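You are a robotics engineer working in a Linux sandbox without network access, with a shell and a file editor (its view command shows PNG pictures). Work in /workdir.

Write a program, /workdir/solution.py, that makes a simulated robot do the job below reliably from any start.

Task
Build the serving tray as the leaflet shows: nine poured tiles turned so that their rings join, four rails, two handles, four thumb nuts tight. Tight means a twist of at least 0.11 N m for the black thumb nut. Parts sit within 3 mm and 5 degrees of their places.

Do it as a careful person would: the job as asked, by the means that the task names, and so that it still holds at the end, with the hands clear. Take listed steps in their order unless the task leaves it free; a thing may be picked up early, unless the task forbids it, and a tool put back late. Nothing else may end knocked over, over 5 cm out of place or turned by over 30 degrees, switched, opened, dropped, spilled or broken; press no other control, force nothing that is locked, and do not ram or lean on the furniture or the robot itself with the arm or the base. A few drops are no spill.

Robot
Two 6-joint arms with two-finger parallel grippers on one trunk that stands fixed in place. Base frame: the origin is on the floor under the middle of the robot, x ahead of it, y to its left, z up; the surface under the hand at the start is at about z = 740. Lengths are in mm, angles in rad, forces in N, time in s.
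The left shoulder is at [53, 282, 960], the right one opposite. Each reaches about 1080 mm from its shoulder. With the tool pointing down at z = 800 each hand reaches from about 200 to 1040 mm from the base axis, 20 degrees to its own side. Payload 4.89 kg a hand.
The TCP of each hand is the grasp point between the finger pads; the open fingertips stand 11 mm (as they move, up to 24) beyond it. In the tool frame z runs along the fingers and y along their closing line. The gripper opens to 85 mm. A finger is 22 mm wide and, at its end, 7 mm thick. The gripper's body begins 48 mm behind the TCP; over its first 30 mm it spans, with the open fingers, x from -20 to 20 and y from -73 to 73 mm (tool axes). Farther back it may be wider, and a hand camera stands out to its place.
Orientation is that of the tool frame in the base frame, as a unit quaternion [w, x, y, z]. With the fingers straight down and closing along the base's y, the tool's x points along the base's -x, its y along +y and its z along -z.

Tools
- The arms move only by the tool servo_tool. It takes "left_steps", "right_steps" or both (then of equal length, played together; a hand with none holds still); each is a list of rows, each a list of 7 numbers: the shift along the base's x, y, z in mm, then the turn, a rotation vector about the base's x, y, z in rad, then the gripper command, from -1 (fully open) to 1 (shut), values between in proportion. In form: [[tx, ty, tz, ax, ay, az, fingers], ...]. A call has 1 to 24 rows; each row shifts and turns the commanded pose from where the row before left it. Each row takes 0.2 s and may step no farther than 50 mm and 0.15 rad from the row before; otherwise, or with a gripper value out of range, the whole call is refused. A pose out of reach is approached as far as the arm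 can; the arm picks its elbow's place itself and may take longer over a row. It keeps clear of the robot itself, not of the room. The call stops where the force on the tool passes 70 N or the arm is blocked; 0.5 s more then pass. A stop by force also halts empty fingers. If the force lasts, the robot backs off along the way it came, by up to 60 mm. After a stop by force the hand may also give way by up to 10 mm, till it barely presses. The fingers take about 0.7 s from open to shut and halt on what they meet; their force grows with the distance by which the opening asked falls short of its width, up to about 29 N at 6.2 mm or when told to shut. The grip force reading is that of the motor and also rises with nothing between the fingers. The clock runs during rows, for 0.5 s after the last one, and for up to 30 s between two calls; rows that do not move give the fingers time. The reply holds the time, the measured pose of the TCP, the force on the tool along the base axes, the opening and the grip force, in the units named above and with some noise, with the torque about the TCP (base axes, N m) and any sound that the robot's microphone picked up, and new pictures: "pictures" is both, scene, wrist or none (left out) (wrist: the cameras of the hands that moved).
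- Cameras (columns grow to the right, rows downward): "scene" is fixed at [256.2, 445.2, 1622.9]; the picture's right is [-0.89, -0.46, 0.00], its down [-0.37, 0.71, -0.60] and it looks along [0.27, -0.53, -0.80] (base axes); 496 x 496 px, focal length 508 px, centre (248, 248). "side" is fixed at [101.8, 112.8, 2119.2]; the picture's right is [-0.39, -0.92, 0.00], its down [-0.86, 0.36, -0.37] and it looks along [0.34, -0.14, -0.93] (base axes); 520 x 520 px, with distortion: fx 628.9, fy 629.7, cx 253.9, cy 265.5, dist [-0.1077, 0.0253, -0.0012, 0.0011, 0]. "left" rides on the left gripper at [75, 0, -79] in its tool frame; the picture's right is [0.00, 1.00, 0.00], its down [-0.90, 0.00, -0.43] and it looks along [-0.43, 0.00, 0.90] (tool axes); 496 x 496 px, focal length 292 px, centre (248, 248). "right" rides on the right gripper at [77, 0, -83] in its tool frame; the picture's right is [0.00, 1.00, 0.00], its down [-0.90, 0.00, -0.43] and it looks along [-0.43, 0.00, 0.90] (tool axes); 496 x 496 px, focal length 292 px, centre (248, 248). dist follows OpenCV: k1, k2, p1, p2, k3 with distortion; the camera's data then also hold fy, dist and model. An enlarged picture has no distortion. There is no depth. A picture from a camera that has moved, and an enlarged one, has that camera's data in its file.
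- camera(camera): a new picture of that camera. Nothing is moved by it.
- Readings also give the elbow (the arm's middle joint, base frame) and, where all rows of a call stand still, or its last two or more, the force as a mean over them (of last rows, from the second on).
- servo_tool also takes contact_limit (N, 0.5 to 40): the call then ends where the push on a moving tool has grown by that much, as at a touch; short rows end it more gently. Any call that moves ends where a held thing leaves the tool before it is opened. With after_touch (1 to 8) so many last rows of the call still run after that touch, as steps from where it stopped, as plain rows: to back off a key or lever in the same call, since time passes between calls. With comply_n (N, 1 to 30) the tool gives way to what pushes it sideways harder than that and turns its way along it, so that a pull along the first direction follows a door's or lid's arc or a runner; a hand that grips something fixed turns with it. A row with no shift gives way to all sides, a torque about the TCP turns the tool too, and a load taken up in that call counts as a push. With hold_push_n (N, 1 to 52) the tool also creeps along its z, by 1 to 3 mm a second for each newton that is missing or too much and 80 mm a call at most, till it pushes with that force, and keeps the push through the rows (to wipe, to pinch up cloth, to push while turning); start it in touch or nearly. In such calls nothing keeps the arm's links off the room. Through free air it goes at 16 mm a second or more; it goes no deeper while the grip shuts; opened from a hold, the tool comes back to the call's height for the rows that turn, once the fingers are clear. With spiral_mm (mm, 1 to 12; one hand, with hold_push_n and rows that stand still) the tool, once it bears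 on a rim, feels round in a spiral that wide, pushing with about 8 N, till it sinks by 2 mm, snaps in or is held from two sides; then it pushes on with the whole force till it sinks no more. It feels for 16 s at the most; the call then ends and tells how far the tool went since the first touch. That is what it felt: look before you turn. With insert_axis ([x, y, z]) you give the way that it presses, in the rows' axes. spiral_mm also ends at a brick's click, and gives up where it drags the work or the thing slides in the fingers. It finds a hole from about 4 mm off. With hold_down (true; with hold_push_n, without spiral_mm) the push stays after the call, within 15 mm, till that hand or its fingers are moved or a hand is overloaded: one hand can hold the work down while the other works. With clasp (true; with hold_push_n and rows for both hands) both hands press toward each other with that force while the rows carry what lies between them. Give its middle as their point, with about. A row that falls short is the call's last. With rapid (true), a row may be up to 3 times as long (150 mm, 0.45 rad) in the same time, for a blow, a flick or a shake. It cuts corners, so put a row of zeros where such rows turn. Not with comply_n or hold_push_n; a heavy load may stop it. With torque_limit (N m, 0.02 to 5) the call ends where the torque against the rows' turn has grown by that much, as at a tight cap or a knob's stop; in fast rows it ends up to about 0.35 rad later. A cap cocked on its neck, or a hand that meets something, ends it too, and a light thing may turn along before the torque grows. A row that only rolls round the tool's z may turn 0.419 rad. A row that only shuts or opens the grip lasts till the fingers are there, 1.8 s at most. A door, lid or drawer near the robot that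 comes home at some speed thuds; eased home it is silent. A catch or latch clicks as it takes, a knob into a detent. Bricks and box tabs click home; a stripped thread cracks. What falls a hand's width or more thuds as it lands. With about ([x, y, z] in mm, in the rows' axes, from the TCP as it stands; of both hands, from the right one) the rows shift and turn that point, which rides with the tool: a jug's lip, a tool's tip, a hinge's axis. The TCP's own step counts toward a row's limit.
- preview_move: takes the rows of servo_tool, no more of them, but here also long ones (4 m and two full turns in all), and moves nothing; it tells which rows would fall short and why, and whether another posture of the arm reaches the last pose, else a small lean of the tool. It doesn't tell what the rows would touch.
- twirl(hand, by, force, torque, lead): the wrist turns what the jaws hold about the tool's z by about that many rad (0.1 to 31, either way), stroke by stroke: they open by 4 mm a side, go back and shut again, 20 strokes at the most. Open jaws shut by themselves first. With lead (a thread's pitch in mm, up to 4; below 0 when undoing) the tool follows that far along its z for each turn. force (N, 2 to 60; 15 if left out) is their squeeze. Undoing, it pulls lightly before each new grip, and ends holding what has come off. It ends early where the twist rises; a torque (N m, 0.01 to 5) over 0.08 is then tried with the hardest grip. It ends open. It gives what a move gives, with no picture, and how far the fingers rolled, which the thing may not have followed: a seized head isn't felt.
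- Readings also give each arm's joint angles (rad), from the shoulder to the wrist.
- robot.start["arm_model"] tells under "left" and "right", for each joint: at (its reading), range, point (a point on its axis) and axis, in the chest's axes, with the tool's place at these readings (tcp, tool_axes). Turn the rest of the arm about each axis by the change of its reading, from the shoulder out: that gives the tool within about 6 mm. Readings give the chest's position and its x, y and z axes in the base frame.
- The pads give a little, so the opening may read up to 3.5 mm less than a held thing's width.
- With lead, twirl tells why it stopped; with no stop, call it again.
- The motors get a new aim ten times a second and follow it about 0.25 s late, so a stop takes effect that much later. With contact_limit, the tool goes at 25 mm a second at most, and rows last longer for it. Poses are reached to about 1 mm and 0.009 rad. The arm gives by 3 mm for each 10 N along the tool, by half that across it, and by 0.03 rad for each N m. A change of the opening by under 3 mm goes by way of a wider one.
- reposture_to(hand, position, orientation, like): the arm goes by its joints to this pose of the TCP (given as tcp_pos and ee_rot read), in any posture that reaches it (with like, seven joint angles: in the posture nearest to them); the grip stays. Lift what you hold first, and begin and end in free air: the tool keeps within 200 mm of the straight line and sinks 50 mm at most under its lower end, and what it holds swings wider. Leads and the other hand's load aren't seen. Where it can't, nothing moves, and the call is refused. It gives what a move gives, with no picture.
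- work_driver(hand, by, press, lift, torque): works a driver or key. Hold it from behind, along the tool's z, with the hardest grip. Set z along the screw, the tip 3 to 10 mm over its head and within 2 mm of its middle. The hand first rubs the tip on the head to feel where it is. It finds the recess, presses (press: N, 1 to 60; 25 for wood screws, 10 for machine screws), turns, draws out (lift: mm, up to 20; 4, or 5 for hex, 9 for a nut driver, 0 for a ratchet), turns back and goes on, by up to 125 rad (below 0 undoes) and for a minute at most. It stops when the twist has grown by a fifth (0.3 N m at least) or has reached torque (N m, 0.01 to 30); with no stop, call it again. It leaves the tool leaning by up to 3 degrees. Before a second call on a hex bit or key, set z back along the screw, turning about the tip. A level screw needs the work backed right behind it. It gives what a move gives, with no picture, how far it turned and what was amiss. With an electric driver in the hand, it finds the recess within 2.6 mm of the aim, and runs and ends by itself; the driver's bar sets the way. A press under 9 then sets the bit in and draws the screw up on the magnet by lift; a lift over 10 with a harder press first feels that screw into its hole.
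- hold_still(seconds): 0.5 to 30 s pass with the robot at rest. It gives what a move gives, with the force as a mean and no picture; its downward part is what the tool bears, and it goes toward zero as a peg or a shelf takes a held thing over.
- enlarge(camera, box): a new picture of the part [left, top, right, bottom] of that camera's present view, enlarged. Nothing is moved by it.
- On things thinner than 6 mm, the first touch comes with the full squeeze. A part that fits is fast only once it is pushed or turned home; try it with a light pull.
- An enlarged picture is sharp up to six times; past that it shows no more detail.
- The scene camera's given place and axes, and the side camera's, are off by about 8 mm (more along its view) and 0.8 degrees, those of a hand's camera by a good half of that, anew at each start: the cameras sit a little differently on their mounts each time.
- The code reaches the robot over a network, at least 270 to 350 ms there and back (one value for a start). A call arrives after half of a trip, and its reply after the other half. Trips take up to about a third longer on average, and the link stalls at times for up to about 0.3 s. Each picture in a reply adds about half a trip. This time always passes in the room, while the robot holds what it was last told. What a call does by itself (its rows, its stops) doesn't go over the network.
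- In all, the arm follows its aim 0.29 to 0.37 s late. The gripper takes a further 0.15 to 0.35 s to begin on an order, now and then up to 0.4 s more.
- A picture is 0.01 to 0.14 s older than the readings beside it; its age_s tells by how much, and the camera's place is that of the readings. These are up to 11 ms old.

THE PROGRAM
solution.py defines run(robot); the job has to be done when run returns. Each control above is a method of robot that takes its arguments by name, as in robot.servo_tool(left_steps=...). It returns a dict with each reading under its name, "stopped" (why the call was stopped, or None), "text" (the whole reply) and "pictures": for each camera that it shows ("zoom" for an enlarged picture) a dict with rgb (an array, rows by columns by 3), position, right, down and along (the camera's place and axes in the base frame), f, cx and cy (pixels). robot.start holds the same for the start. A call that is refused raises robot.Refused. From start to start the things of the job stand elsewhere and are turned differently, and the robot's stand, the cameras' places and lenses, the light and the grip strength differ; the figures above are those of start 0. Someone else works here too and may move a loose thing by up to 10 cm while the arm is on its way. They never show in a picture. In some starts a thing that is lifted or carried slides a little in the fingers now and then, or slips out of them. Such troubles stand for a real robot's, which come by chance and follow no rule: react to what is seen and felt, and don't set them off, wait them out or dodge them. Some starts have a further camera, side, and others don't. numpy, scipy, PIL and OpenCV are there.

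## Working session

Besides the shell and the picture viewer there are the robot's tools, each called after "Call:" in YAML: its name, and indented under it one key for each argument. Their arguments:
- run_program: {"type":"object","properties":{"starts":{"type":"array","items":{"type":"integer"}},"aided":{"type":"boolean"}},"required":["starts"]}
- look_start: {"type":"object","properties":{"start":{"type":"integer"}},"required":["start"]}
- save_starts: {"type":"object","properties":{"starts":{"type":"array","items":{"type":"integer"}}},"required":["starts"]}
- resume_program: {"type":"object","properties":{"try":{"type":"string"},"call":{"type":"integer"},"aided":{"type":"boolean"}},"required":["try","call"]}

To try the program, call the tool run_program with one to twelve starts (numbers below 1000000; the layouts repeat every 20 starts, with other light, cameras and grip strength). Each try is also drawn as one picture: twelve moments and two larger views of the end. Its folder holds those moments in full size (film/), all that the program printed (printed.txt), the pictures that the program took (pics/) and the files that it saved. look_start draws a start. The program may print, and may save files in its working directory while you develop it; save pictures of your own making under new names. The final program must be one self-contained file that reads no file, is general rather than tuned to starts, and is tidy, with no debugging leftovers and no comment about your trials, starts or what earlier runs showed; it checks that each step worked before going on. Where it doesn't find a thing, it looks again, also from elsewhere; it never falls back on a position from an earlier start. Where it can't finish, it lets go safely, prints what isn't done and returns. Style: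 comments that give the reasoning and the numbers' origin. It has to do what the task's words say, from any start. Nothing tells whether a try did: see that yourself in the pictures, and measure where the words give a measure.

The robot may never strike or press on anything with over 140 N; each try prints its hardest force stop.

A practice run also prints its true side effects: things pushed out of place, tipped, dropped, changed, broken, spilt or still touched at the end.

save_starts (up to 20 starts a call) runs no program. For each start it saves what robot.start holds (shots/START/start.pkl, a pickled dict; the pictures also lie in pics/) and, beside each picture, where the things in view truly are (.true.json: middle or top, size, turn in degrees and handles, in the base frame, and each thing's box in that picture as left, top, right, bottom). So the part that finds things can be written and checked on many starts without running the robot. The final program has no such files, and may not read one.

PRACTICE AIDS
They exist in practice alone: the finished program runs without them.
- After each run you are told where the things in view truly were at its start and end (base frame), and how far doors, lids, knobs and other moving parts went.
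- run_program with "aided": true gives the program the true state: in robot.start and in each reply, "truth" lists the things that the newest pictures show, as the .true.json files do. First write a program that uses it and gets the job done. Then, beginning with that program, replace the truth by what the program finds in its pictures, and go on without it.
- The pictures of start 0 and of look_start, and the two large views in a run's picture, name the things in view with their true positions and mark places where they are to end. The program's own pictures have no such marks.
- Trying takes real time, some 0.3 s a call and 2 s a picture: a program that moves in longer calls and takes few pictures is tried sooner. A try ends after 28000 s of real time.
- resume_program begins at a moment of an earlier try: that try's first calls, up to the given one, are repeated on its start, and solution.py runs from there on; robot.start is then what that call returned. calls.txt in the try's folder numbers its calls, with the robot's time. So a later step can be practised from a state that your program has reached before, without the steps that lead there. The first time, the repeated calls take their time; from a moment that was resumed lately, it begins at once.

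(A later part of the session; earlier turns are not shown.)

```bash
cd /workdir; wc -l src/*.py my/sol.py; cat my/mk.sh; cat src/a_core.py
```

```text
   329 src/a_core.py
   456 src/b_parts.py
    98 src/c_table.py
   352 src/d_job.py
    93 src/dev.py
   604 src/e_job.py
    39 src/x1.py
    27 src/x10.py
    36 src/x11.py
    41 src/x2.py
    24 src/x3.py
    22 src/x4.py
     1 src/x5.py
    27 src/x6.py
    35 src/x7.py
     8 src/x8.py
    17 src/x9.py
  1839 my/sol.py
  4048 total
cd /workdir; cat src/[a-f]_*.py > my/sol.py; cat my/sol.py src/dev.py src/${1:-x5}.py > solution.py; python3 -c "import ast;ast.parse(open('solution.py').read())"
"""Builds the serving tray in the leaflet's order: nine tiles, four rails, two handles, four thumb nuts.

The parts have 0.5 mm of play, far less than the cameras' stated poses are off. So each hand camera is first
calibrated on the ribs of the tray's base. Then the table is mapped from above. Each part is measured from close by
before it is taken and again in the fingers, lowered by touch, and checked in its place. A part that has been
moved, has slipped out or has fallen over is searched for, set right and fitted again.

Lengths are in mm and angles in rad. A pose is a 4 x 4 matrix, in the robot's base frame unless said otherwise.
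"""
import functools
import itertools

import cv2
import numpy as np
from scipy.ndimage import gaussian_filter1d, map_coordinates
from scipy.optimize import least_squares, minimize
from scipy.spatial.transform import Rotation

DOWN = np.diag([-1.0, 1.0, -1.0])
UP = np.array([0.0, 0.0, 1.0])
QUARTER = np.pi / 2
CIRCLE = np.array([[np.cos(a), np.sin(a), 0] for a in np.arange(32) * np.pi / 16])
inverse = np.linalg.inv


class Trouble(Exception):
    """A step did not work out."""


class Lost(Trouble):
    """A part is not where it was."""

    def __init__(self, part, text):
        super().__init__(text)
        self.part = part


# ---------------------------------------------------------------- poses

def turn(vector):
    return Rotation.from_rotvec(vector).as_matrix()


def rotvec(matrix):
    return Rotation.from_matrix(matrix).as_rotvec()


def pose(position=(0, 0, 0), yaw=0.0, axes=None):
    """A 4 x 4 pose: the given axes, turned by yaw about the vertical, at position."""
    T = np.eye(4)
    T[:2, :2] = [[np.cos(yaw), -np.sin(yaw)], [np.sin(yaw), np.cos(yaw)]]
    if axes is not None:
        T[:3, :3] = T[:3, :3] @ axes
    T[:3, 3] = position
    return T


def nudged(T, x):
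    """T shifted by x[:3] and turned by x[3:6], both in its own axes."""
    return T @ pose(x[:3], axes=turn(x[3:6]))


def raised(T, height):
    return pose(UP * height) @ T


def at_height(T, z):
    return raised(T, z - T[2, 3])


def apply(T, points):
    return np.asarray(points, float) @ T[:3, :3].T + T[:3, 3]


def yaw_of(T):
    """Heading, read off the y axis: that is the same for a part and for a tool pointing down."""
    return np.arctan2(-T[0, 1], T[1, 1])


def tilt_of(T):
    return np.arccos(np.clip(T[2, 2], -1, 1))


def roll_of(T):
    """How far T is turned from upright about its own x axis."""
    return np.arctan2(T[2, 1], T[2, 2])


def rolled(angle, height=0.0):
    """A turn about the line that runs along x at that height."""
    return pose(UP * height, axes=turn([angle, 0, 0])) @ pose(-UP * height)


def between(a, b, t):
    """The pose at the share t of the way from a to b. The heading never passes 180 degrees, where the wrist ends."""
    spin = yaw_of(b) - yaw_of(a)
    lean = rotvec(turn(-UP * spin) @ b[:3, :3] @ a[:3, :3].T)
    return pose(a[:3, 3] + t * (b[:3, 3] - a[:3, 3]), t * spin, turn(t * lean) @ a[:3, :3])


def wrap(angle, period=2 * np.pi):
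    return (angle + period / 2) % period - period / 2


def corners(T, half_x, half_y, z=0.0):
    return apply(T, [[sx * half_x, sy * half_y, z] for sx in (-1, 1) for sy in (-1, 1)])


def cuboid(half_x, half_y, low, high):
    return np.concatenate([corners(np.eye(4), half_x, half_y, z) for z in (low, high)])


def plane_points(T, half_x, half_y, step):
    """A raster on the x-y plane of T: rows run along x, columns along y."""
    x = np.arange(-round(half_x / step), round(half_x / step) + 1) * step
    y = np.arange(-round(half_y / step), round(half_y / step) + 1) * step
    return T[:3, 3] + x[:, None, None] * T[:3, 0] + y[:, None] * T[:3, 1]


# ---------------------------------------------------------------- pictures

def tone(rgb):
    """Two colour ratios and the lightness, in logarithms: a colour cast or dim light only shifts them."""
    log = np.log(np.asarray(rgb, np.float32) + 8)
    return np.stack([log[..., 0] - log[..., 1], log[..., 2] - log[..., 1], 0.5 * log.mean(-1)], -1)


class View:
    """A picture with its camera. `mount` corrects the camera's stated pose; tones are taken against the table's."""

    def __init__(self, picture, mount=np.zeros(6), table_tone=0.0):
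        self.rgb = np.asarray(picture["rgb"], np.float32)
        self.tones = tone(self.rgb) - table_tone
        self.f, self.centre = picture["f"], np.array([picture["cx"], picture["cy"]])
        u, _, v = np.linalg.svd(np.stack([picture[k] for k in ("right", "down", "along")], 1))
        self.stated = pose(picture["position"], axes=u @ v)
        self.set_mount(mount)

    def set_mount(self, mount):
        self.T = nudged(self.stated, mount)
        self.eye = self.T[:3, 3]

    def project(self, points):
        d = (np.asarray(points, float) - self.eye) @ self.T[:3, :3]
        return self.centre + self.f * d[..., :2] / np.maximum(d[..., 2:], 1e-3)

    def on_plane(self, pixels, T, z=0.0):
        """Where the pixels' rays meet the level z of the frame T, in T's axes."""
        d = (np.asarray(pixels, float) - self.centre) / self.f
        rays = np.concatenate([d, np.ones(d.shape[:-1] + (1,))], -1) @ self.T[:3, :3].T @ T[:3, :3]
        eye = apply(inverse(T), self.eye)
        return eye + rays * ((z - eye[2]) / rays[..., 2])[..., None]

    def sample(self, points, image=None):
        """The picture's values at the points; NaN outside it. Pixel i spans i to i + 1."""
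        uv = (self.project(points) - 0.5).astype(np.float32)
        image = self.rgb if image is None else image
        out = cv2.remap(image, uv.reshape(len(uv), -1, 2), None, cv2.INTER_LINEAR, borderValue=(np.nan,) * 4)
        return out.reshape(uv.shape[:-1] + image.shape[2:])

    def silhouette(self, kind, T):
        """The pixels that a part at T covers."""
        mask = np.zeros(self.rgb.shape[:2], np.uint8)
        for block in kind.blocks():
            # The corners are given in sixteenths of a pixel.
            outline = np.clip(16 * self.project(apply(T, block)) - 8, -1e6, 1e6).astype(np.int32)
            cv2.fillConvexPoly(mask, cv2.convexHull(outline), 1, shift=4)
        return mask

    def hide_beyond(self, points):
        """Blanks the rows from the uppermost of these points down, to leave out the fingers."""
        row = max(int(self.project(points)[:, 1].min()) - 3, 0)
        self.rgb[row:] = self.tones[row:] = np.nan
        return self


# ---------------------------------------------------------------- arms

def tip_length(opening):
    """How far the fingertips stand beyond the TCP; measured by touching the table."""
    return np.interp(opening, [0, 20, 30, 50, 60, 70, 85], [23.9, 24.1, 23.4, 20.8, 18.9, 16.3, 10.9])


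@functools.cache
def hand_points(opening):
    """Points on the outside of the hand, in the tool's axes: fingers, links, body, camera."""
    tip, inner = tip_length(opening), opening / 2
    boxes = [(11, inner, tip), (11, inner + 7, tip), (11, inner + 12, tip - 18), (14, inner + 24, tip - 40),
             (17, inner * 2 / 3 + 42, tip / 2 - 44), *((20, inner / 3 + 59, z) for z in (-48, -63, -78))]
    points = [[sx * x, sy * y, z] for x, y, z in boxes for sx in (-1, -0.5, 0, 0.5, 1) for sy in (-1, 1)]
    points += [45 * d + [0, 0, z] for d in CIRCLE[::2] for z in (-78, -100, -125, -160, -200, -280)]
    points += [[x, y, z] for x in (55, 80, 105) for y in (-24, 24) for z in (-65, -115)]
    return np.array(points)


class Arm:
    """One arm. `T` is the tool's measured pose and `aim` the pose that it is taken to be commanded to.

    `load` is the part in its fingers, and `held` that part's pose in the tool's axes.
    """

    def __init__(self, robot, name):
        self.robot, self.name = robot, name
        self.side = 1 if name == "left" else -1
        self.mount, self.table_tone, self.fingers = np.zeros(6), 0.0, -1.0
        self.load = self.held = None
        self.read(robot.start)
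        self.aim = self.T
        self.whole = robot.start["pictures"][name]
        self.stated_camera = inverse(self.T) @ View(self.whole).stated
        self.root = np.add(robot.start["chest position"], robot.start["arm_model"][name]["point"][0])

    def read(self, reply):
        w, x, y, z = reply[self.name + "_ee_rot"]
        self.T = pose(reply[self.name + "_tcp_pos"], axes=Rotation.from_quat([x, y, z, w]).as_matrix())
        self.width = reply[self.name + "_grip_width"]
        self.force = np.array(reply.get(self.name + "_mean force", reply[self.name + "_wrist_force"]))
        self.moment = np.array(reply[self.name + "_moment"])
        self.stopped = reply["stopped"]
        return reply

    @property
    def camera(self):
        """The hand camera's pose in the tool's axes."""
        return nudged(self.stated_camera, self.mount)

    def reaches(self, T):
        """Whether the pose is within the arm's reach, and within the wrist's travel with some to spare."""
        # From arm_model: the wrist lies 242 mm behind the TCP, 134 mm beside the arm's plane and 100 mm
        # beyond the end of the forearm; upper arm and forearm stretch to 817 mm; the last joint turns 3.05 rad.
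        wrist = apply(T, [0, 0, -242]) - self.root
        distance = max(np.hypot(*wrist[:2]), 135.0)
        straight = np.arctan2(wrist[1], wrist[0]) + self.side * np.arcsin(134 / distance)
        pitch = np.arctan2(T[:2, 2] @ [np.cos(straight), np.sin(straight)], -T[2, 2])
        out, up = np.sqrt(distance ** 2 - 134 ** 2) - 100 * np.cos(pitch), wrist[2] - 100 * np.sin(pitch)
        yaw = yaw_of(T)
        # The forearm's end, some 60 mm in radius, has to stay off the table when the tool leans.
        # Nearer than 300 mm the elbow swings back against the trunk.
        # The other hand waits 470 mm to its own side, and both are 146 mm wide.
        return (np.hypot(out, up) < 800 and self.root[2] + up > T[2, 3] + 70 and min(distance, T[0, 3]) > 300
                and abs(yaw - straight) < 2.85 and abs(yaw) < 2.95 and self.side * T[1, 3] > -260)

    def rows(self, start, goal, step):
        """Rows for a straight move, of that many mm and a little under 0.15 rad at most."""
        angle = 20 * np.linalg.norm(rotvec(between(start, goal, 0.05)[:3, :3] @ start[:3, :3].T))
        n = int(max(np.linalg.norm((goal - start)[:3, 3]) / step, angle / 0.14)) + 1
        path = [between(start, goal, i / n) for i in range(n + 1)]
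        return [[*(b - a)[:3, 3], *rotvec(b[:3, :3] @ a[:3, :3].T), self.fingers] for a, b in zip(path, path[1:])]

    def move(self, *goals, step=40.0, rest=3, **options):
        """Goes through the poses and comes to rest. Returns False if something stopped it."""
        rows = []
        for start, goal in zip((self.aim,) + goals, goals):
            rows += self.rows(start, goal, step)
        rows += [[0.0] * 6 + [self.fingers]] * rest
        for part in np.array_split(rows, (len(rows) + 23) // 24):
            self.read(self.robot.servo_tool(**{self.name + "_steps": part.tolist()}, **options))
            if self.stopped:
                break
        self.aim = goals[-1] if goals else self.aim
        off = inverse(self.aim) @ self.T
        if self.stopped or "hold_push_n" in options or np.linalg.norm(off[:3, 3]) > 3.5:
            self.aim = self.T
        elif goals and np.linalg.norm(self.force) < 2:
            # The tool scatters by about 0.5 mm round its aim, so one reading corrects the aim only in part.
            self.aim = nudged(self.aim, 0.4 * np.r_[off[:3, 3], rotvec(off[:3, :3])])
        return not self.stopped

    def go(self, *goals, within=3.5, **options):
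        """A move through free air, which has to arrive within that many mm."""
        for path in (goals, goals[-1:]):
            if not self.move(*path, **options):
                raise Trouble(f"the {self.name} arm was stopped ({self.stopped})")
            if np.linalg.norm((self.T - goals[-1])[:3, 3]) < within:
                return
        raise Trouble(f"the {self.name} arm does not get to {goals[-1][:3, 3].round()}")

    def set_opening(self, opening):
        self.fingers = float(1 - 2 * opening / 85)

    def grip(self, opening):
        self.set_opening(opening)
        self.move(rest=4)

    def is_empty(self):
        """Whether fingers that were told to shut have nothing between them; the thinnest hold is 9 mm."""
        return self.width < 5

    def settle(self, goal, points, tolerance, tries=8):
        """Brings the points (in the tool's axes) to where the goal puts them. Returns how far off they stay."""
        for i in range(tries + 1):
            error = apply(self.T, points) - apply(goal, points)
            off = max(np.hypot(error[:, 0], error[:, 1]).max(), np.abs(error[:, 2]).max() / 2)
            if off < tolerance or i == tries:
                return off
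            # Steps under 1 mm or 0.008 rad may be ignored, so a correction goes by way of a larger one.
            twisted = np.linalg.norm(error - error.mean(0), axis=1).max() > 0.6 * tolerance
            self.go(raised(nudged(goal, [0, 0, 0, 0, 0, 0.012 * twisted]), 1.5), goal, rest=2)

    def look(self, points=None):
        """A picture from the hand camera, enlarged to just hold the points if there are any."""
        if points is None:
            return View(self.robot.camera(camera=self.name)["pictures"][self.name], self.mount, self.table_tone)
        size = len(self.whole["rgb"])
        d = apply(inverse(self.T @ self.camera), points).reshape(-1, 3)
        uv = np.clip([self.whole["cx"], self.whole["cy"]] + self.whole["f"] * d[:, :2] / d[:, 2:], 0, size)
        half = int(np.clip(np.ptp(uv, axis=0).max() / 2 + 2, size / 12 + 1, size / 2))
        if half > 0.42 * size:
            return self.look()
        u, v = np.clip((uv.min(0) + uv.max(0)) / 2, half, size - half).astype(int).tolist()
        reply = self.robot.enlarge(camera=self.name, box=[u - half, v - half, u + half, v + half])
        return View(reply["pictures"]["zoom"], self.mount, self.table_tone)

    def look_around(self, points=None):
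        """Such a picture down to the fingertips."""
        return self.look(points).hide_beyond(corners(self.T, 12, self.width / 2, tip_length(self.width)))

    def facing(self, point, distance, yaw=0.0, pitch=0.0, roll=0.0, row=-0.25, column=0.0):
        """The tool pose that shows the point from that distance, above the fingers in the picture."""
        T = pose(yaw=yaw, axes=turn([0, pitch, 0]) @ turn([roll, 0, 0]) @ DOWN)
        ray = np.array([column, row, 1]) / np.linalg.norm([column, row, 1])
        T[:3, 3] = point - apply(T @ self.camera, ray * distance)
        return T

    def over(self, point, height, yaw=0.0):
        """The pose with the tool pointing down and the camera straight above the point."""
        T = pose(yaw=yaw, axes=DOWN)
        T[:3, 3] = point + UP * height - apply(T, self.camera[:3, 3])
        return T
```

```bash
cd /workdir; cat src/b_parts.py
```

```text
# ---------------------------------------------------------------- the parts

# The kit's sizes (mm) and colours, as measured in close pictures from the hand cameras.
PITCH = 53.0  # from cell to cell: a 50 mm tile, a 2 mm rib and 1 mm of play
STUD = 91.0  # from the base's middle to its studs, both ways; also from a rail's middle to its holes
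BOARD = 12.0  # the base's thickness
STUD_TIP = 32.0  # over the base's upper face
SHOULDER = 81.0  # from a rail's middle to where its half-height ends begin
RIB = 3.4  # the height of the ribs between the cells
BOW = 32.0  # the height of the axis of a handle's bar
TOPPLED = np.radians(100.6)  # the roll of a handle that lies on its bar and on the edge of its strip
STUD_RIM = np.r_[2 * CIRCLE, 3 * CIRCLE - UP], np.r_[CIRCLE, CIRCLE]  # both edges of the chamfer at a stud's tip
NUT_UNDERSIDE = np.r_[11.4 * CIRCLE, 3.45 * CIRCLE] + 11 * UP, np.r_[CIRCLE, CIRCLE]  # the rim of an upturned nut
RIB_OUTLINE = np.array([[1.0, 0.0], [1.0, 1.8], [0.3, RIB]])  # half of a rib's section: across, up
TABLE = 740.0  # the table's nominal height, which serves until it is measured
# N m. The task asks for 0.11. The wrist's reading scatters by 0.02 and peaks 0.04 above the twist that stays.
TWIST = 0.18

COLOURS = {"table": (120, 120, 120), "white": (155, 165, 185), "gold": (145, 120, 40), "teal": (20, 100, 115),
           "blue": (30, 50, 145), "navy": (22, 28, 65), "walnut": (108, 88, 83), "brass": (135, 102, 28),
           "black": (26, 28, 33), "wood": (109, 88, 72)}
# The rings of the finished picture: each one's outer radius from the tray's middle, and its colour.
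RINGS = ((8, "white"), (29, "gold"), (36.3, "white"), (58.5, "teal"), (65.5, "white"), (76, "teal"),
         (87.3, "blue"), (93.5, "white"), (999, "navy"))


class Kind:
    """A sort of part. Its origin is the middle of its underside, and x runs along it.

    `turns` is the number of headings in which it looks the same, and `tips` lists the heights over its underside
    to which the fingertips may come down on it, best first. A tile's `cell` is the one whose pattern it bears.
    """

    def __init__(self, name, half, height, turns, tips, colour=None, cell=None, end_height=None):
        self.name, self.half, self.height = name, np.array(half, float), height
        self.turns, self.tips, self.colour, self.cell = turns, tips, colour, cell
        self.end_height = height if end_height is None else end_height
        self.long = half[0] > half[1]
        self.bevel = 0.38 if cell else 0.15 if colour == "walnut" else 0.0
        self.width, self.tall = (10, 36) if colour == "brass" else (2 * half[1], height)
        # A rail's top is no darker than the shadow round it, so it is told by its hue.
        self.weights = np.float32([1, 1, 0.15 if colour == "walnut" else 1])

    def covers(self, points, margin=0.0):
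        if self is NUT:
            return np.hypot(points[..., 0], points[..., 1]) <= self.half[0] + margin
        return (np.abs(points[..., :2]) <= self.half + margin).all(-1)

    def top(self, points):
        return np.where(np.abs(points[..., 0]) > SHOULDER, self.end_height, self.height)

    def paint(self, points):
        """The colours of the part's upper face at the points."""
        if self.cell is None:
            return np.array(COLOURS[self.colour])
        radius = np.linalg.norm(points[..., :2] + PITCH * np.array(self.cell), axis=-1)
        return np.array([COLOURS[name] for _, name in RINGS])[np.searchsorted([r for r, _ in RINGS], radius)]

    @functools.cache
    def pattern(self, step, margin=6.0):
        """A raster of points on the part and on the table round it, and their tones as a camera blurs them."""
        half = np.round((self.half + margin) / step) * step
        points = plane_points(np.eye(4), *half, step / 3)
        rgb = np.where(self.covers(points)[..., None], self.paint(points), COLOURS["table"]).astype(np.float32)
        tones = tone(cv2.GaussianBlur(rgb, (0, 0), 1.2 / (step / 3))[::3, ::3]) * self.weights
        points = points[::3, ::3]
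        points[..., 2] = self.top(points)
        return points, tones

    @functools.cache
    def blocks(self):
        """Convex pieces, each given by its corners, that make up the part's body."""
        if self is NUT:
            return [np.r_[12 * CIRCLE[::2], 12 * CIRCLE[::2] + self.height * UP]]
        if self is HANDLE:
            bow = [[-45, 0, 7], [-45, 0, 25], [-38, 0, BOW], [38, 0, BOW], [45, 0, 25], [45, 0, 7]]
            ball = 4.5 * np.r_[CIRCLE[::8], np.roll(CIRCLE[::4], 1, axis=1)]
            bars = [np.r_[ball + a, ball + b] for a, b in zip(bow, bow[1:])]
            return [cuboid(101, 6, 0, 3), cuboid(96, 10, 0, 3), *bars]
        if self in RAILS:
            return [cuboid(SHOULDER, 10, 0, 18), cuboid(101, 10, self.end_height - 9, self.end_height)]
        return [cuboid(*self.half, 0, self.height or -BOARD)]

    def lowest(self, T):
        return apply(T, np.concatenate(self.blocks()))[:, 2].min()

    @functools.cache
    def rim(self):
        """Points on the edges of the upper face, and the directions that lead out of it there."""
        if self is NUT:
            points, normals = np.r_[11.4 * CIRCLE, 4.35 * CIRCLE], np.r_[CIRCLE, CIRCLE]
        else:
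            marks = []
            for axis in (0, 1):
                span = self.half[1 - axis] - (7.5 if self is HANDLE else 2.5)
                for along in np.linspace(-span, span, max(int(span / 2), 5)):
                    for sign in (-1, 1):
                        normal = sign * np.eye(3)[axis]
                        marks.append((normal * (self.half[axis] - self.bevel) + along * np.eye(3)[1 - axis], normal))
            if self.long:
                marks += [(3.5 * d + [sign * STUD, 0, 0], -d) for sign in (-1, 1) for d in CIRCLE[::2]]
            points, normals = map(np.array, zip(*marks))
        return points + np.outer(self.top(points), UP), normals


class Tray(Kind):
    """The base with the parts that are in place on it, taken as one thing. Its origin is on the base's top."""

    def __init__(self, done=()):
        super().__init__("base", (101, 101), 0, 4, (), "wood")
        self.done = tuple(done)
        self.cells = [tuple(np.round(slot[:2, 3] / PITCH).astype(int)) for kind, slot in done if kind.cell]

    def paint(self, points):
        flat = np.abs(points[..., :2])
        ribs = (np.abs(wrap(flat - PITCH / 2, PITCH)).min(-1) < 1.3) & (flat.max(-1) < SHOULDER)
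        rgb = np.where(ribs[..., None], COLOURS["black"], COLOURS["wood"])
        for kind, slot in self.done:
            local = apply(inverse(slot), points)
            covered = kind.covers(local)
            rgb[covered] = kind.paint(local[covered])
        return rgb

    def top(self, points):
        height = np.zeros(points.shape[:-1])
        for kind, slot in self.done:
            height[kind.covers(apply(inverse(slot), points), 1.5)] = slot[2, 3] + kind.height
        return height

    def rim(self):
        """The rims of the tiles."""
        rims = [(apply(slot, kind.rim()[0]), kind.rim()[1] @ slot[:3, :3].T) for kind, slot in self.done if kind.cell]
        return [np.concatenate(both) for both in zip(*rims)]


MIDDLE = Kind("middle tile", (25, 25), 10, 4, (2.5, 5.5), cell=(0, 0))
EDGE = Kind("edge tile", (25, 25), 10, 1, (2.5, 5.5), cell=(1, 0))
CORNER = Kind("corner tile", (25, 25), 10, 1, (4, 5.5), cell=(1, 1))
LOW_RAIL = Kind("lower rail", (101, 10), 18, 2, (11, 13.5), "walnut", end_height=9)
HIGH_RAIL = Kind("upper rail", (101, 10), 18, 2, (11, 13.5), "walnut")
HANDLE = Kind("handle", (101, 10), 3, 2, (14, 22), "brass")
NUT = Kind("thumb nut", (12, 12), 11, 1, (3, 5.5), "black")
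RAILS = (LOW_RAIL, HIGH_RAIL)
KINDS = (MIDDLE, EDGE, CORNER, *RAILS, HANDLE, NUT)


def likeness(view, kind, T, margin=6.0):
    """Correlation (1 at best) between the picture and a part lying at T, and the picture's contrast."""
    points, tones = kind.pattern(1.5, margin)
    seen = view.sample(apply(T, points), view.tones) * kind.weights
    # Where a flank of the part faces the camera, the rim beyond it shows that flank, not the table.
    eye = apply(inverse(T), view.eye)
    foot = points + (eye - points) * (points[..., 2:] / (points[..., 2:] - eye[2]))
    known = np.isfinite(seen[..., 0])
    if known.mean() < 0.9:
        return 0.0, 0.0
    known &= kind.covers(points) | ~kind.covers(foot)
    seen, tones = seen[known] - seen[known].mean(0), tones[known] - tones[known].mean(0)
    product = (seen * tones).sum()
    return product / np.sqrt((seen ** 2).sum() * (tones ** 2).sum() + 1e-9), product / (tones ** 2).sum()


def is_turned_so(view, kind, T):
    """Whether the tile at T shows this pattern, turned so, rather than another. Glare dims all alike."""
    best = max((likeness(view, other, T @ pose(yaw=i * QUARTER), 0.0)[0], other is kind and i == 0)
               for other in (MIDDLE, EDGE, CORNER) for i in range(4 // other.turns))
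    return best[0] > 0.2 and best[1]


def climb(views, kind, T, axes=(0, 1, 5), first=3.0, last=0.5, margin=6.0):
    """Slides and turns T, along and about these of its axes, to where the likeness is best."""
    def score(trial):
        return np.mean([likeness(view, kind, trial, margin)[0] for view in views])

    moves = np.eye(6)[list(axes)] / [1, 1, 1, 25, kind.half[0], kind.half[0]]
    best, size = score(T), first
    while size >= last:
        trials = [nudged(T, move * size * sign) for move in moves for sign in (-1, 1)]
        scores = [score(trial) for trial in trials]
        if max(scores) > best + 1e-4:
            best, T = max(scores), trials[np.argmax(scores)]
        else:
            size /= 2
    return best, T


class Part:
    def __init__(self, kind, T, score=0.0):
        self.kind, self.T, self.score = kind, T, score
        self.sure, self.upturned, self.tried = False, False, []

    def flip(self):
        """Takes the underside for the top: a nut's outline stays, and one sort of rail becomes the other."""
        self.T = self.T @ rolled(np.pi, self.kind.height / 2)
        self.kind = {LOW_RAIL: HIGH_RAIL, HIGH_RAIL: LOW_RAIL, NUT: NUT}[self.kind]

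    def grip_line(self):
        """A frame in the middle of what the fingers take of it: x along the part, z as near upright as can be."""
        return self.T @ pose(UP * (BOW if self.kind is HANDLE else self.kind.height / 2)) @ rolled(-roll_of(self.T))

    def is_same(self, other):
        """Whether the two look alike and lie alike."""
        off = inverse(other.T) @ self.T
        return (self.kind.colour == other.kind.colour and self.kind.cell == other.kind.cell
                and abs(off[0, 3]) < 0.3 * self.kind.half[0] + 5 and abs(off[1, 3]) < 10
                and (self.kind is NUT or abs(wrap(yaw_of(off), 2 * np.pi / self.kind.turns)) < 0.25))

    def overlaps(self, other):
        """Whether the two cannot both be there: a middle point of one lies in the other."""
        return any(b.kind.covers(apply(inverse(b.T) @ a.T, np.outer([-0.5, 0, 0.5], [a.kind.half[0], 0, 0]))).any()
                   for a, b in ((self, other), (other, self)))


def is_gone(view, part):
    """Whether the view shows the part's place, but not the part."""
    points = corners(part.T, *(part.kind.half + 10))
    return np.isfinite(view.sample(points)).all() and likeness(view, part.kind, part.T)[0] < 0.3


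def without_doubles(parts):
    kept = []
    for part in sorted(parts, key=lambda p: -p.score):
        if not any(part.overlaps(other) for other in kept):
            kept.append(part)
    return kept


def find_parts(view, frame, radius, kinds=KINDS, least=0.6, margin=6.0):
    """The parts that lie level with the frame, within about that radius of it, and are at least that alike."""
    step, hits = 3.0, []
    blurred = cv2.GaussianBlur(view.tones, (0, 0), 1.0 * view.f / (view.eye[2] - frame[2, 3]))
    for i, yaw in enumerate(yaw_of(frame) + np.radians(np.arange(-45, 45, 3.75))):
        points = plane_points(pose(frame[:3, 3] + 8 * UP, yaw), radius, radius, step)
        image = view.sample(points, blurred)
        image = np.where(np.isnan(image), np.nanmedian(image[::4, ::4], axis=(0, 1)), image)
        for kind in kinds:
            # Only large parts need the fine steps in heading; both sorts of rail look alike at this size.
            if (i % 3 and kind.half[0] < 50) or (i and kind is NUT) or (kind is LOW_RAIL and HIGH_RAIL in kinds):
                continue
            for quarter in range(1 if kind is NUT else 4 // kind.turns):
                model = np.ascontiguousarray(np.rot90(kind.pattern(step, margin)[1], quarter))
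                match = cv2.matchTemplate(image * kind.weights, model, cv2.TM_CCOEFF_NORMED)
                peaks = (match > least - 0.05) & (match == cv2.dilate(match, np.ones((7, 7), np.uint8)))
                for row, col in np.argwhere(peaks):
                    place = points[row + model.shape[0] // 2, col + model.shape[1] // 2] - 8 * UP
                    hits.append(Part(kind, pose(place, yaw + quarter * QUARTER), match[row, col]))
    parts = []
    for kind in kinds:
        strong = [hit for hit in hits if hit.kind is kind and likeness(view, kind, hit.T, margin)[1] > 0.2]
        for hit in without_doubles(strong):
            for sort in RAILS if kind in RAILS else (kind,):
                score, T = climb([view], sort, hit.T, margin=margin)
                if score > least and likeness(view, sort, T, margin)[1] > 0.3:
                    # A part that the picture's border cuts may seem shifted, so a whole view of it ranks higher.
                    cut = np.isnan(view.sample(corners(T, *(sort.half + 6), sort.height))).any()
                    parts.append(Part(sort, T, score - 0.15 * cut))
    return without_doubles(parts)


def edge_profiles(view, T, rim, across):
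    """How clear an edge there is, from 0 to 1, along a short line across each rim point."""
    points, normals = rim
    lines = points[:, None] + normals[:, None] * across[:, None]
    sideways = np.cross(UP, normals)[:, None, None] * np.linspace(-0.4, 0.4, 5)[:, None]
    colour = np.log(view.sample(apply(T, lines[:, :, None] + sideways)).mean(2) + 20)
    pixel = np.linalg.norm(view.eye - T[:3, 3]) / view.f
    width = max(1.5, 0.6 * pixel / (across[1] - across[0]))
    step = gaussian_filter1d(colour, width, axis=1, order=1, mode="nearest") * 2.5 * width
    # Shadows change only the lightness, so that counts for less than the colour.
    size = np.nan_to_num(np.linalg.norm(step - 0.6 * step.mean(-1, keepdims=True), axis=-1))
    return size / (0.5 * size + 0.5 * size.max(1, keepdims=True) + 0.05)


def fit_rim(views, T, rim, spread, reach=3.0, pivot=None):
    """Moves T so that the rim lies on edges. `spread` is how far it may be off along and about the pivot's axes.

    Returns the pose and the share of the rim points in view that have an edge right there.
    """
    points, normals = rim
    pivot = T if pivot is None else pivot
    relative, x, chance = inverse(pivot) @ T, np.zeros(6), np.random.default_rng(0)
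    scatter = np.eye(6)
    for span in (reach, np.sqrt(reach), 1.0):
        across = np.linspace(-1.3 * span, 1.3 * span, 27 + 2 * int(3 * span))
        here, *near = [nudged(pivot, (x + dx) * spread) @ relative for dx in [np.zeros(6), *0.01 * np.eye(6)]]
        profiles, slopes = [], []
        for view in views:
            seen = np.isfinite(view.sample(apply(here, points))[:, 0])
            profiles.append(edge_profiles(view, here, rim, across)[seen])
            moved = [view.on_plane(view.project(apply(other, points)), here, points[:, 2]) for other in near]
            slopes.append(100 * ((np.array(moved) - points) * normals).sum(-1)[:, seen])
        profiles, slopes = np.vstack(profiles), np.hstack(slopes)
        if len(profiles) < 12:
            return T, 0.0

        def clarity(steps):
            column = (steps @ slopes - across[0]) / (across[1] - across[0])
            return map_coordinates(profiles, [np.indices(column.shape)[1], column], order=1)

        # Random trials are drawn ever closer round the best ones; single edges would mislead a local search.
        step = np.zeros(6)
        for count in (3000,) + (500,) * 6:
            trials = chance.multivariate_normal(step, scatter, count)
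            best = trials[np.argsort(0.005 * ((x + trials) ** 2).sum(1) - clarity(trials).mean(1))[:30]]
            step, scatter = best.mean(0), 1.5 * np.cov(best.T)
        x = x + step
        scatter = np.linalg.inv(np.eye(6) + slopes @ slopes.T / len(profiles) / (0.2 * span) ** 2)
    return nudged(pivot, x * spread) @ relative, (clarity(step[None]) > 0.4).mean()


# ---------------------------------------------------------------- parts that lie anyhow

def evidence(view, kind, known):
    """For each pixel: 1 if it has the part's colour, -1 if not, and 0 if one of the known parts accounts for it."""
    red, blue, light = np.moveaxis(cv2.GaussianBlur(view.tones, (0, 0), 0.8), -1, 0)
    # In glare and in shade, the wood is 0.05 to 0.3 redder than the table and brass 0.35 to 1.1 less blue.
    # A nut is 0.5 to 0.7 darker; in glare only 0.2, but then it is 0.25 bluer, which no shadow is.
    if kind is HANDLE:
        coloured, mistakable = blue < -0.35, (HANDLE, MIDDLE)
    elif kind is NUT:
        coloured = (light - 2 * blue < -0.55) & (np.abs(blue - 0.1) < 0.3) & (np.abs(red) < 0.16)
        mistakable = (NUT,)
    else:
        coloured, mistakable = (red > 0.05) & (blue > -0.35), RAILS
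    accounted = np.zeros(red.shape, np.uint8)
    for part in sorted(known, key=lambda p: p.T[2, 3] + p.kind.height):
        same = part.kind in mistakable or (kind in RAILS and part.kind.colour == "wood")
        accounted[view.silhouette(part.kind, part.T) > 0] = same
    return np.float32(np.where(coloured, 1.0 - cv2.dilate(accounted, np.ones((5, 5))), -1.0) * np.isfinite(red))


def shares(view, signs, kind, T):
    """How much of a part at T shows its colour, how much another, and how much of a 6 mm border has its colour too."""
    mask = view.silhouette(kind, T)
    border = cv2.distanceTransform(1 - mask, cv2.DIST_L2, 3) < 6 * view.f / np.linalg.norm(view.eye - T[:3, 3])
    inside, border = signs[mask > 0], signs[border & (mask == 0)]
    return np.array([found.sum() / max(len(found), 1) for found in (inside > 0, inside < 0, border > 0)])


def find_patches(view, signs, kind, frame, radius, allowed):
    """Rough poses for the part, where a patch of about its size has its colour."""
    step, hits = 3.0, []
    for yaw in np.radians(np.arange(0, 180, 5) if kind.long else [0]):
        points = plane_points(pose(frame[:3, 3] + 22 * UP, yaw), radius, radius, step)
        image = np.float32((view.sample(points, signs) > 0) & allowed(points))
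        share = cv2.blur(image, (7, round(2 * kind.half[0] / step)), borderType=cv2.BORDER_CONSTANT)
        peaks = (share > (0.2 if kind.long else 0.5)) & (share == cv2.dilate(share, np.ones((21, 21), np.uint8)))
        for row, col in np.argwhere(peaks):
            hits.append(Part(kind, pose(points[row, col] - kind.tall / 2 * UP, yaw), share[row, col]))
    return without_doubles(hits)


def fit_body(views, signs, kind, T):
    """The pose near T, lying on any side, whose outlines best cover what speaks for the part in the views."""
    middle = pose(UP * kind.tall / 2)
    scale = np.array([8, 4, 6, 0.3, 5 / kind.half[0], 4 / kind.half[0]])

    def improve(start, images, size):
        def place(x):
            return start @ middle @ pose(x[:3], axes=turn([0, x[4], x[5]])) @ rolled(x[3]) @ inverse(middle)

        def cost(x):
            return -sum(image[view.silhouette(kind, place(x * scale)) > 0].sum() for view, image in zip(views, images))

        fit = minimize(cost, np.zeros(6), method="Nelder-Mead",
                       options=dict(initial_simplex=size * np.r_[np.zeros((1, 6)), np.eye(6)], maxfev=250))
        return fit.fun, place(fit.x * scale)

    # Blurred and with little penalty, the evidence draws the outline from farther off.
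    blurred = [cv2.GaussianBlur(np.maximum(image, -0.15), (0, 0), 3) for image in signs]
    fits = []
    for i in range(4 if kind in RAILS else 6):
        start = T @ (pose(yaw=i * np.pi / 5) @ rolled(QUARTER * (i > 0), 5.5) if kind is NUT else
                     rolled(i * (QUARTER if kind in RAILS else np.pi / 3), kind.tall / 2))
        fit = None, start
        for images, size in ((blurred, 1.5), (signs, 0.7), (signs, -0.4)):
            fit = improve(fit[1], images, size)
        fits.append(fit)
    return min(fits, key=lambda fit: fit[0])[1]


# ---------------------------------------------------------------- the base

def rib_marks(view, base, reach, filled=()):
    """Both edges of the bare ribs where they show near their expected places: (axis, offset, pixels)."""
    across = np.arange(-reach, reach + 0.01, 0.1)
    marks = []
    for axis, line, cell in np.ndindex(2, 4, 3):
        if any((c[axis] in (line - 2, line - 1)) and c[1 - axis] == cell - 1 for c in filled):
            continue
        offset = (line - 1.5) * PITCH
        for along in (cell - 1 + np.linspace(-0.3, 0.3, 4)) * PITCH:
            local = np.zeros((len(across), 5, 3))
            local[..., axis], local[..., 1 - axis] = offset + across[:, None], along + np.linspace(-2, 2, 5)
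            red = view.sample(apply(base, local))[..., 0].mean(1)
            if np.isnan(red).any():
                continue
            first = last = np.argmin(gaussian_filter1d(red, 5))
            dark, wood = red[first], min(red[:5].mean(), red[-5:].mean())
            if wood < 1.6 * dark + 10:
                continue
            level = (dark + wood) / 2
            while first > 0 and red[first] < level:
                first -= 1
            while last < len(red) - 1 and red[last] < level:
                last += 1
            edges = np.zeros((2, 3))
            edges[:, 1 - axis] = along
            edges[0, axis] = offset + across[first] + 0.1 * (red[first] - level) / (red[first] - red[first + 1])
            edges[1, axis] = offset + across[last] - 0.1 * (red[last] - level) / (red[last] - red[last - 1])
            if edges[1, axis] - edges[0, axis] < 5:
                marks.append((axis, offset, *view.project(apply(base, edges)).ravel()))
    return np.array(marks).reshape(-1, 6)


def rib_errors(view, base, marks):
    """How far (mm) the ribs' middles are seen from where that base pose puts them."""
    axis, n = marks[:, 0].astype(int), np.arange(len(marks))
    eye = apply(inverse(base), view.eye)
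    error = 0
    for sign, pixels in ((-1, marks[:, 2:4]), (1, marks[:, 4:6])):
        seen = view.on_plane(pixels, base)[n, axis]
        slope = (seen - eye[axis]) / eye[2]
        # On the far side of a rib the outline is its top, not its foot.
        outline = (RIB_OUTLINE[:, 0] + sign * slope[:, None] * RIB_OUTLINE[:, 1]).max(1)
        error = error + (seen - marks[:, 1] - sign * outline) / 2
    return error


def fit_ribs(views, base, reaches, filled=(), height=False, mount=None):
    """Refines the base's pose on its ribs; if asked, also its height and the camera's mount.

    Returns the pose, the mount, and the least number of marks that agree in any view and direction.
    """
    x = np.r_[base[:3, 3], yaw_of(base), np.zeros(6) if mount is None else mount]
    free = np.array([True, True, height, True] + [mount is not None] * 6)
    scale = np.array([1, 1, 1, 0.01, 1, 1, 1, 0.01, 0.01, 0.01])

    def errors(values):
        x[free] = values
        if mount is not None:
            for view in views:
                view.set_mount(x[4:])
        return [rib_errors(view, pose(x[:3], x[3]), m) for view, m in zip(views, marks)]

    for reach in reaches:
        marks = [rib_marks(view, pose(x[:3], x[3]), reach, filled) for view in views]
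        start = x[free]
        # A weak pull toward the start keeps a fit on few marks from wandering.
        fit = least_squares(lambda v: np.concatenate(errors(v) + [(v - start) / scale[free] / 100]), start,
                            loss="soft_l1", f_scale=0.15, x_scale=scale[free])
        final = errors(fit.x)
    good = min((np.abs(e[m[:, 0] == axis]) < 0.45).sum() for e, m in zip(final, marks) for axis in (0, 1))
    return pose(x[:3], x[3]), x[4:], good
```

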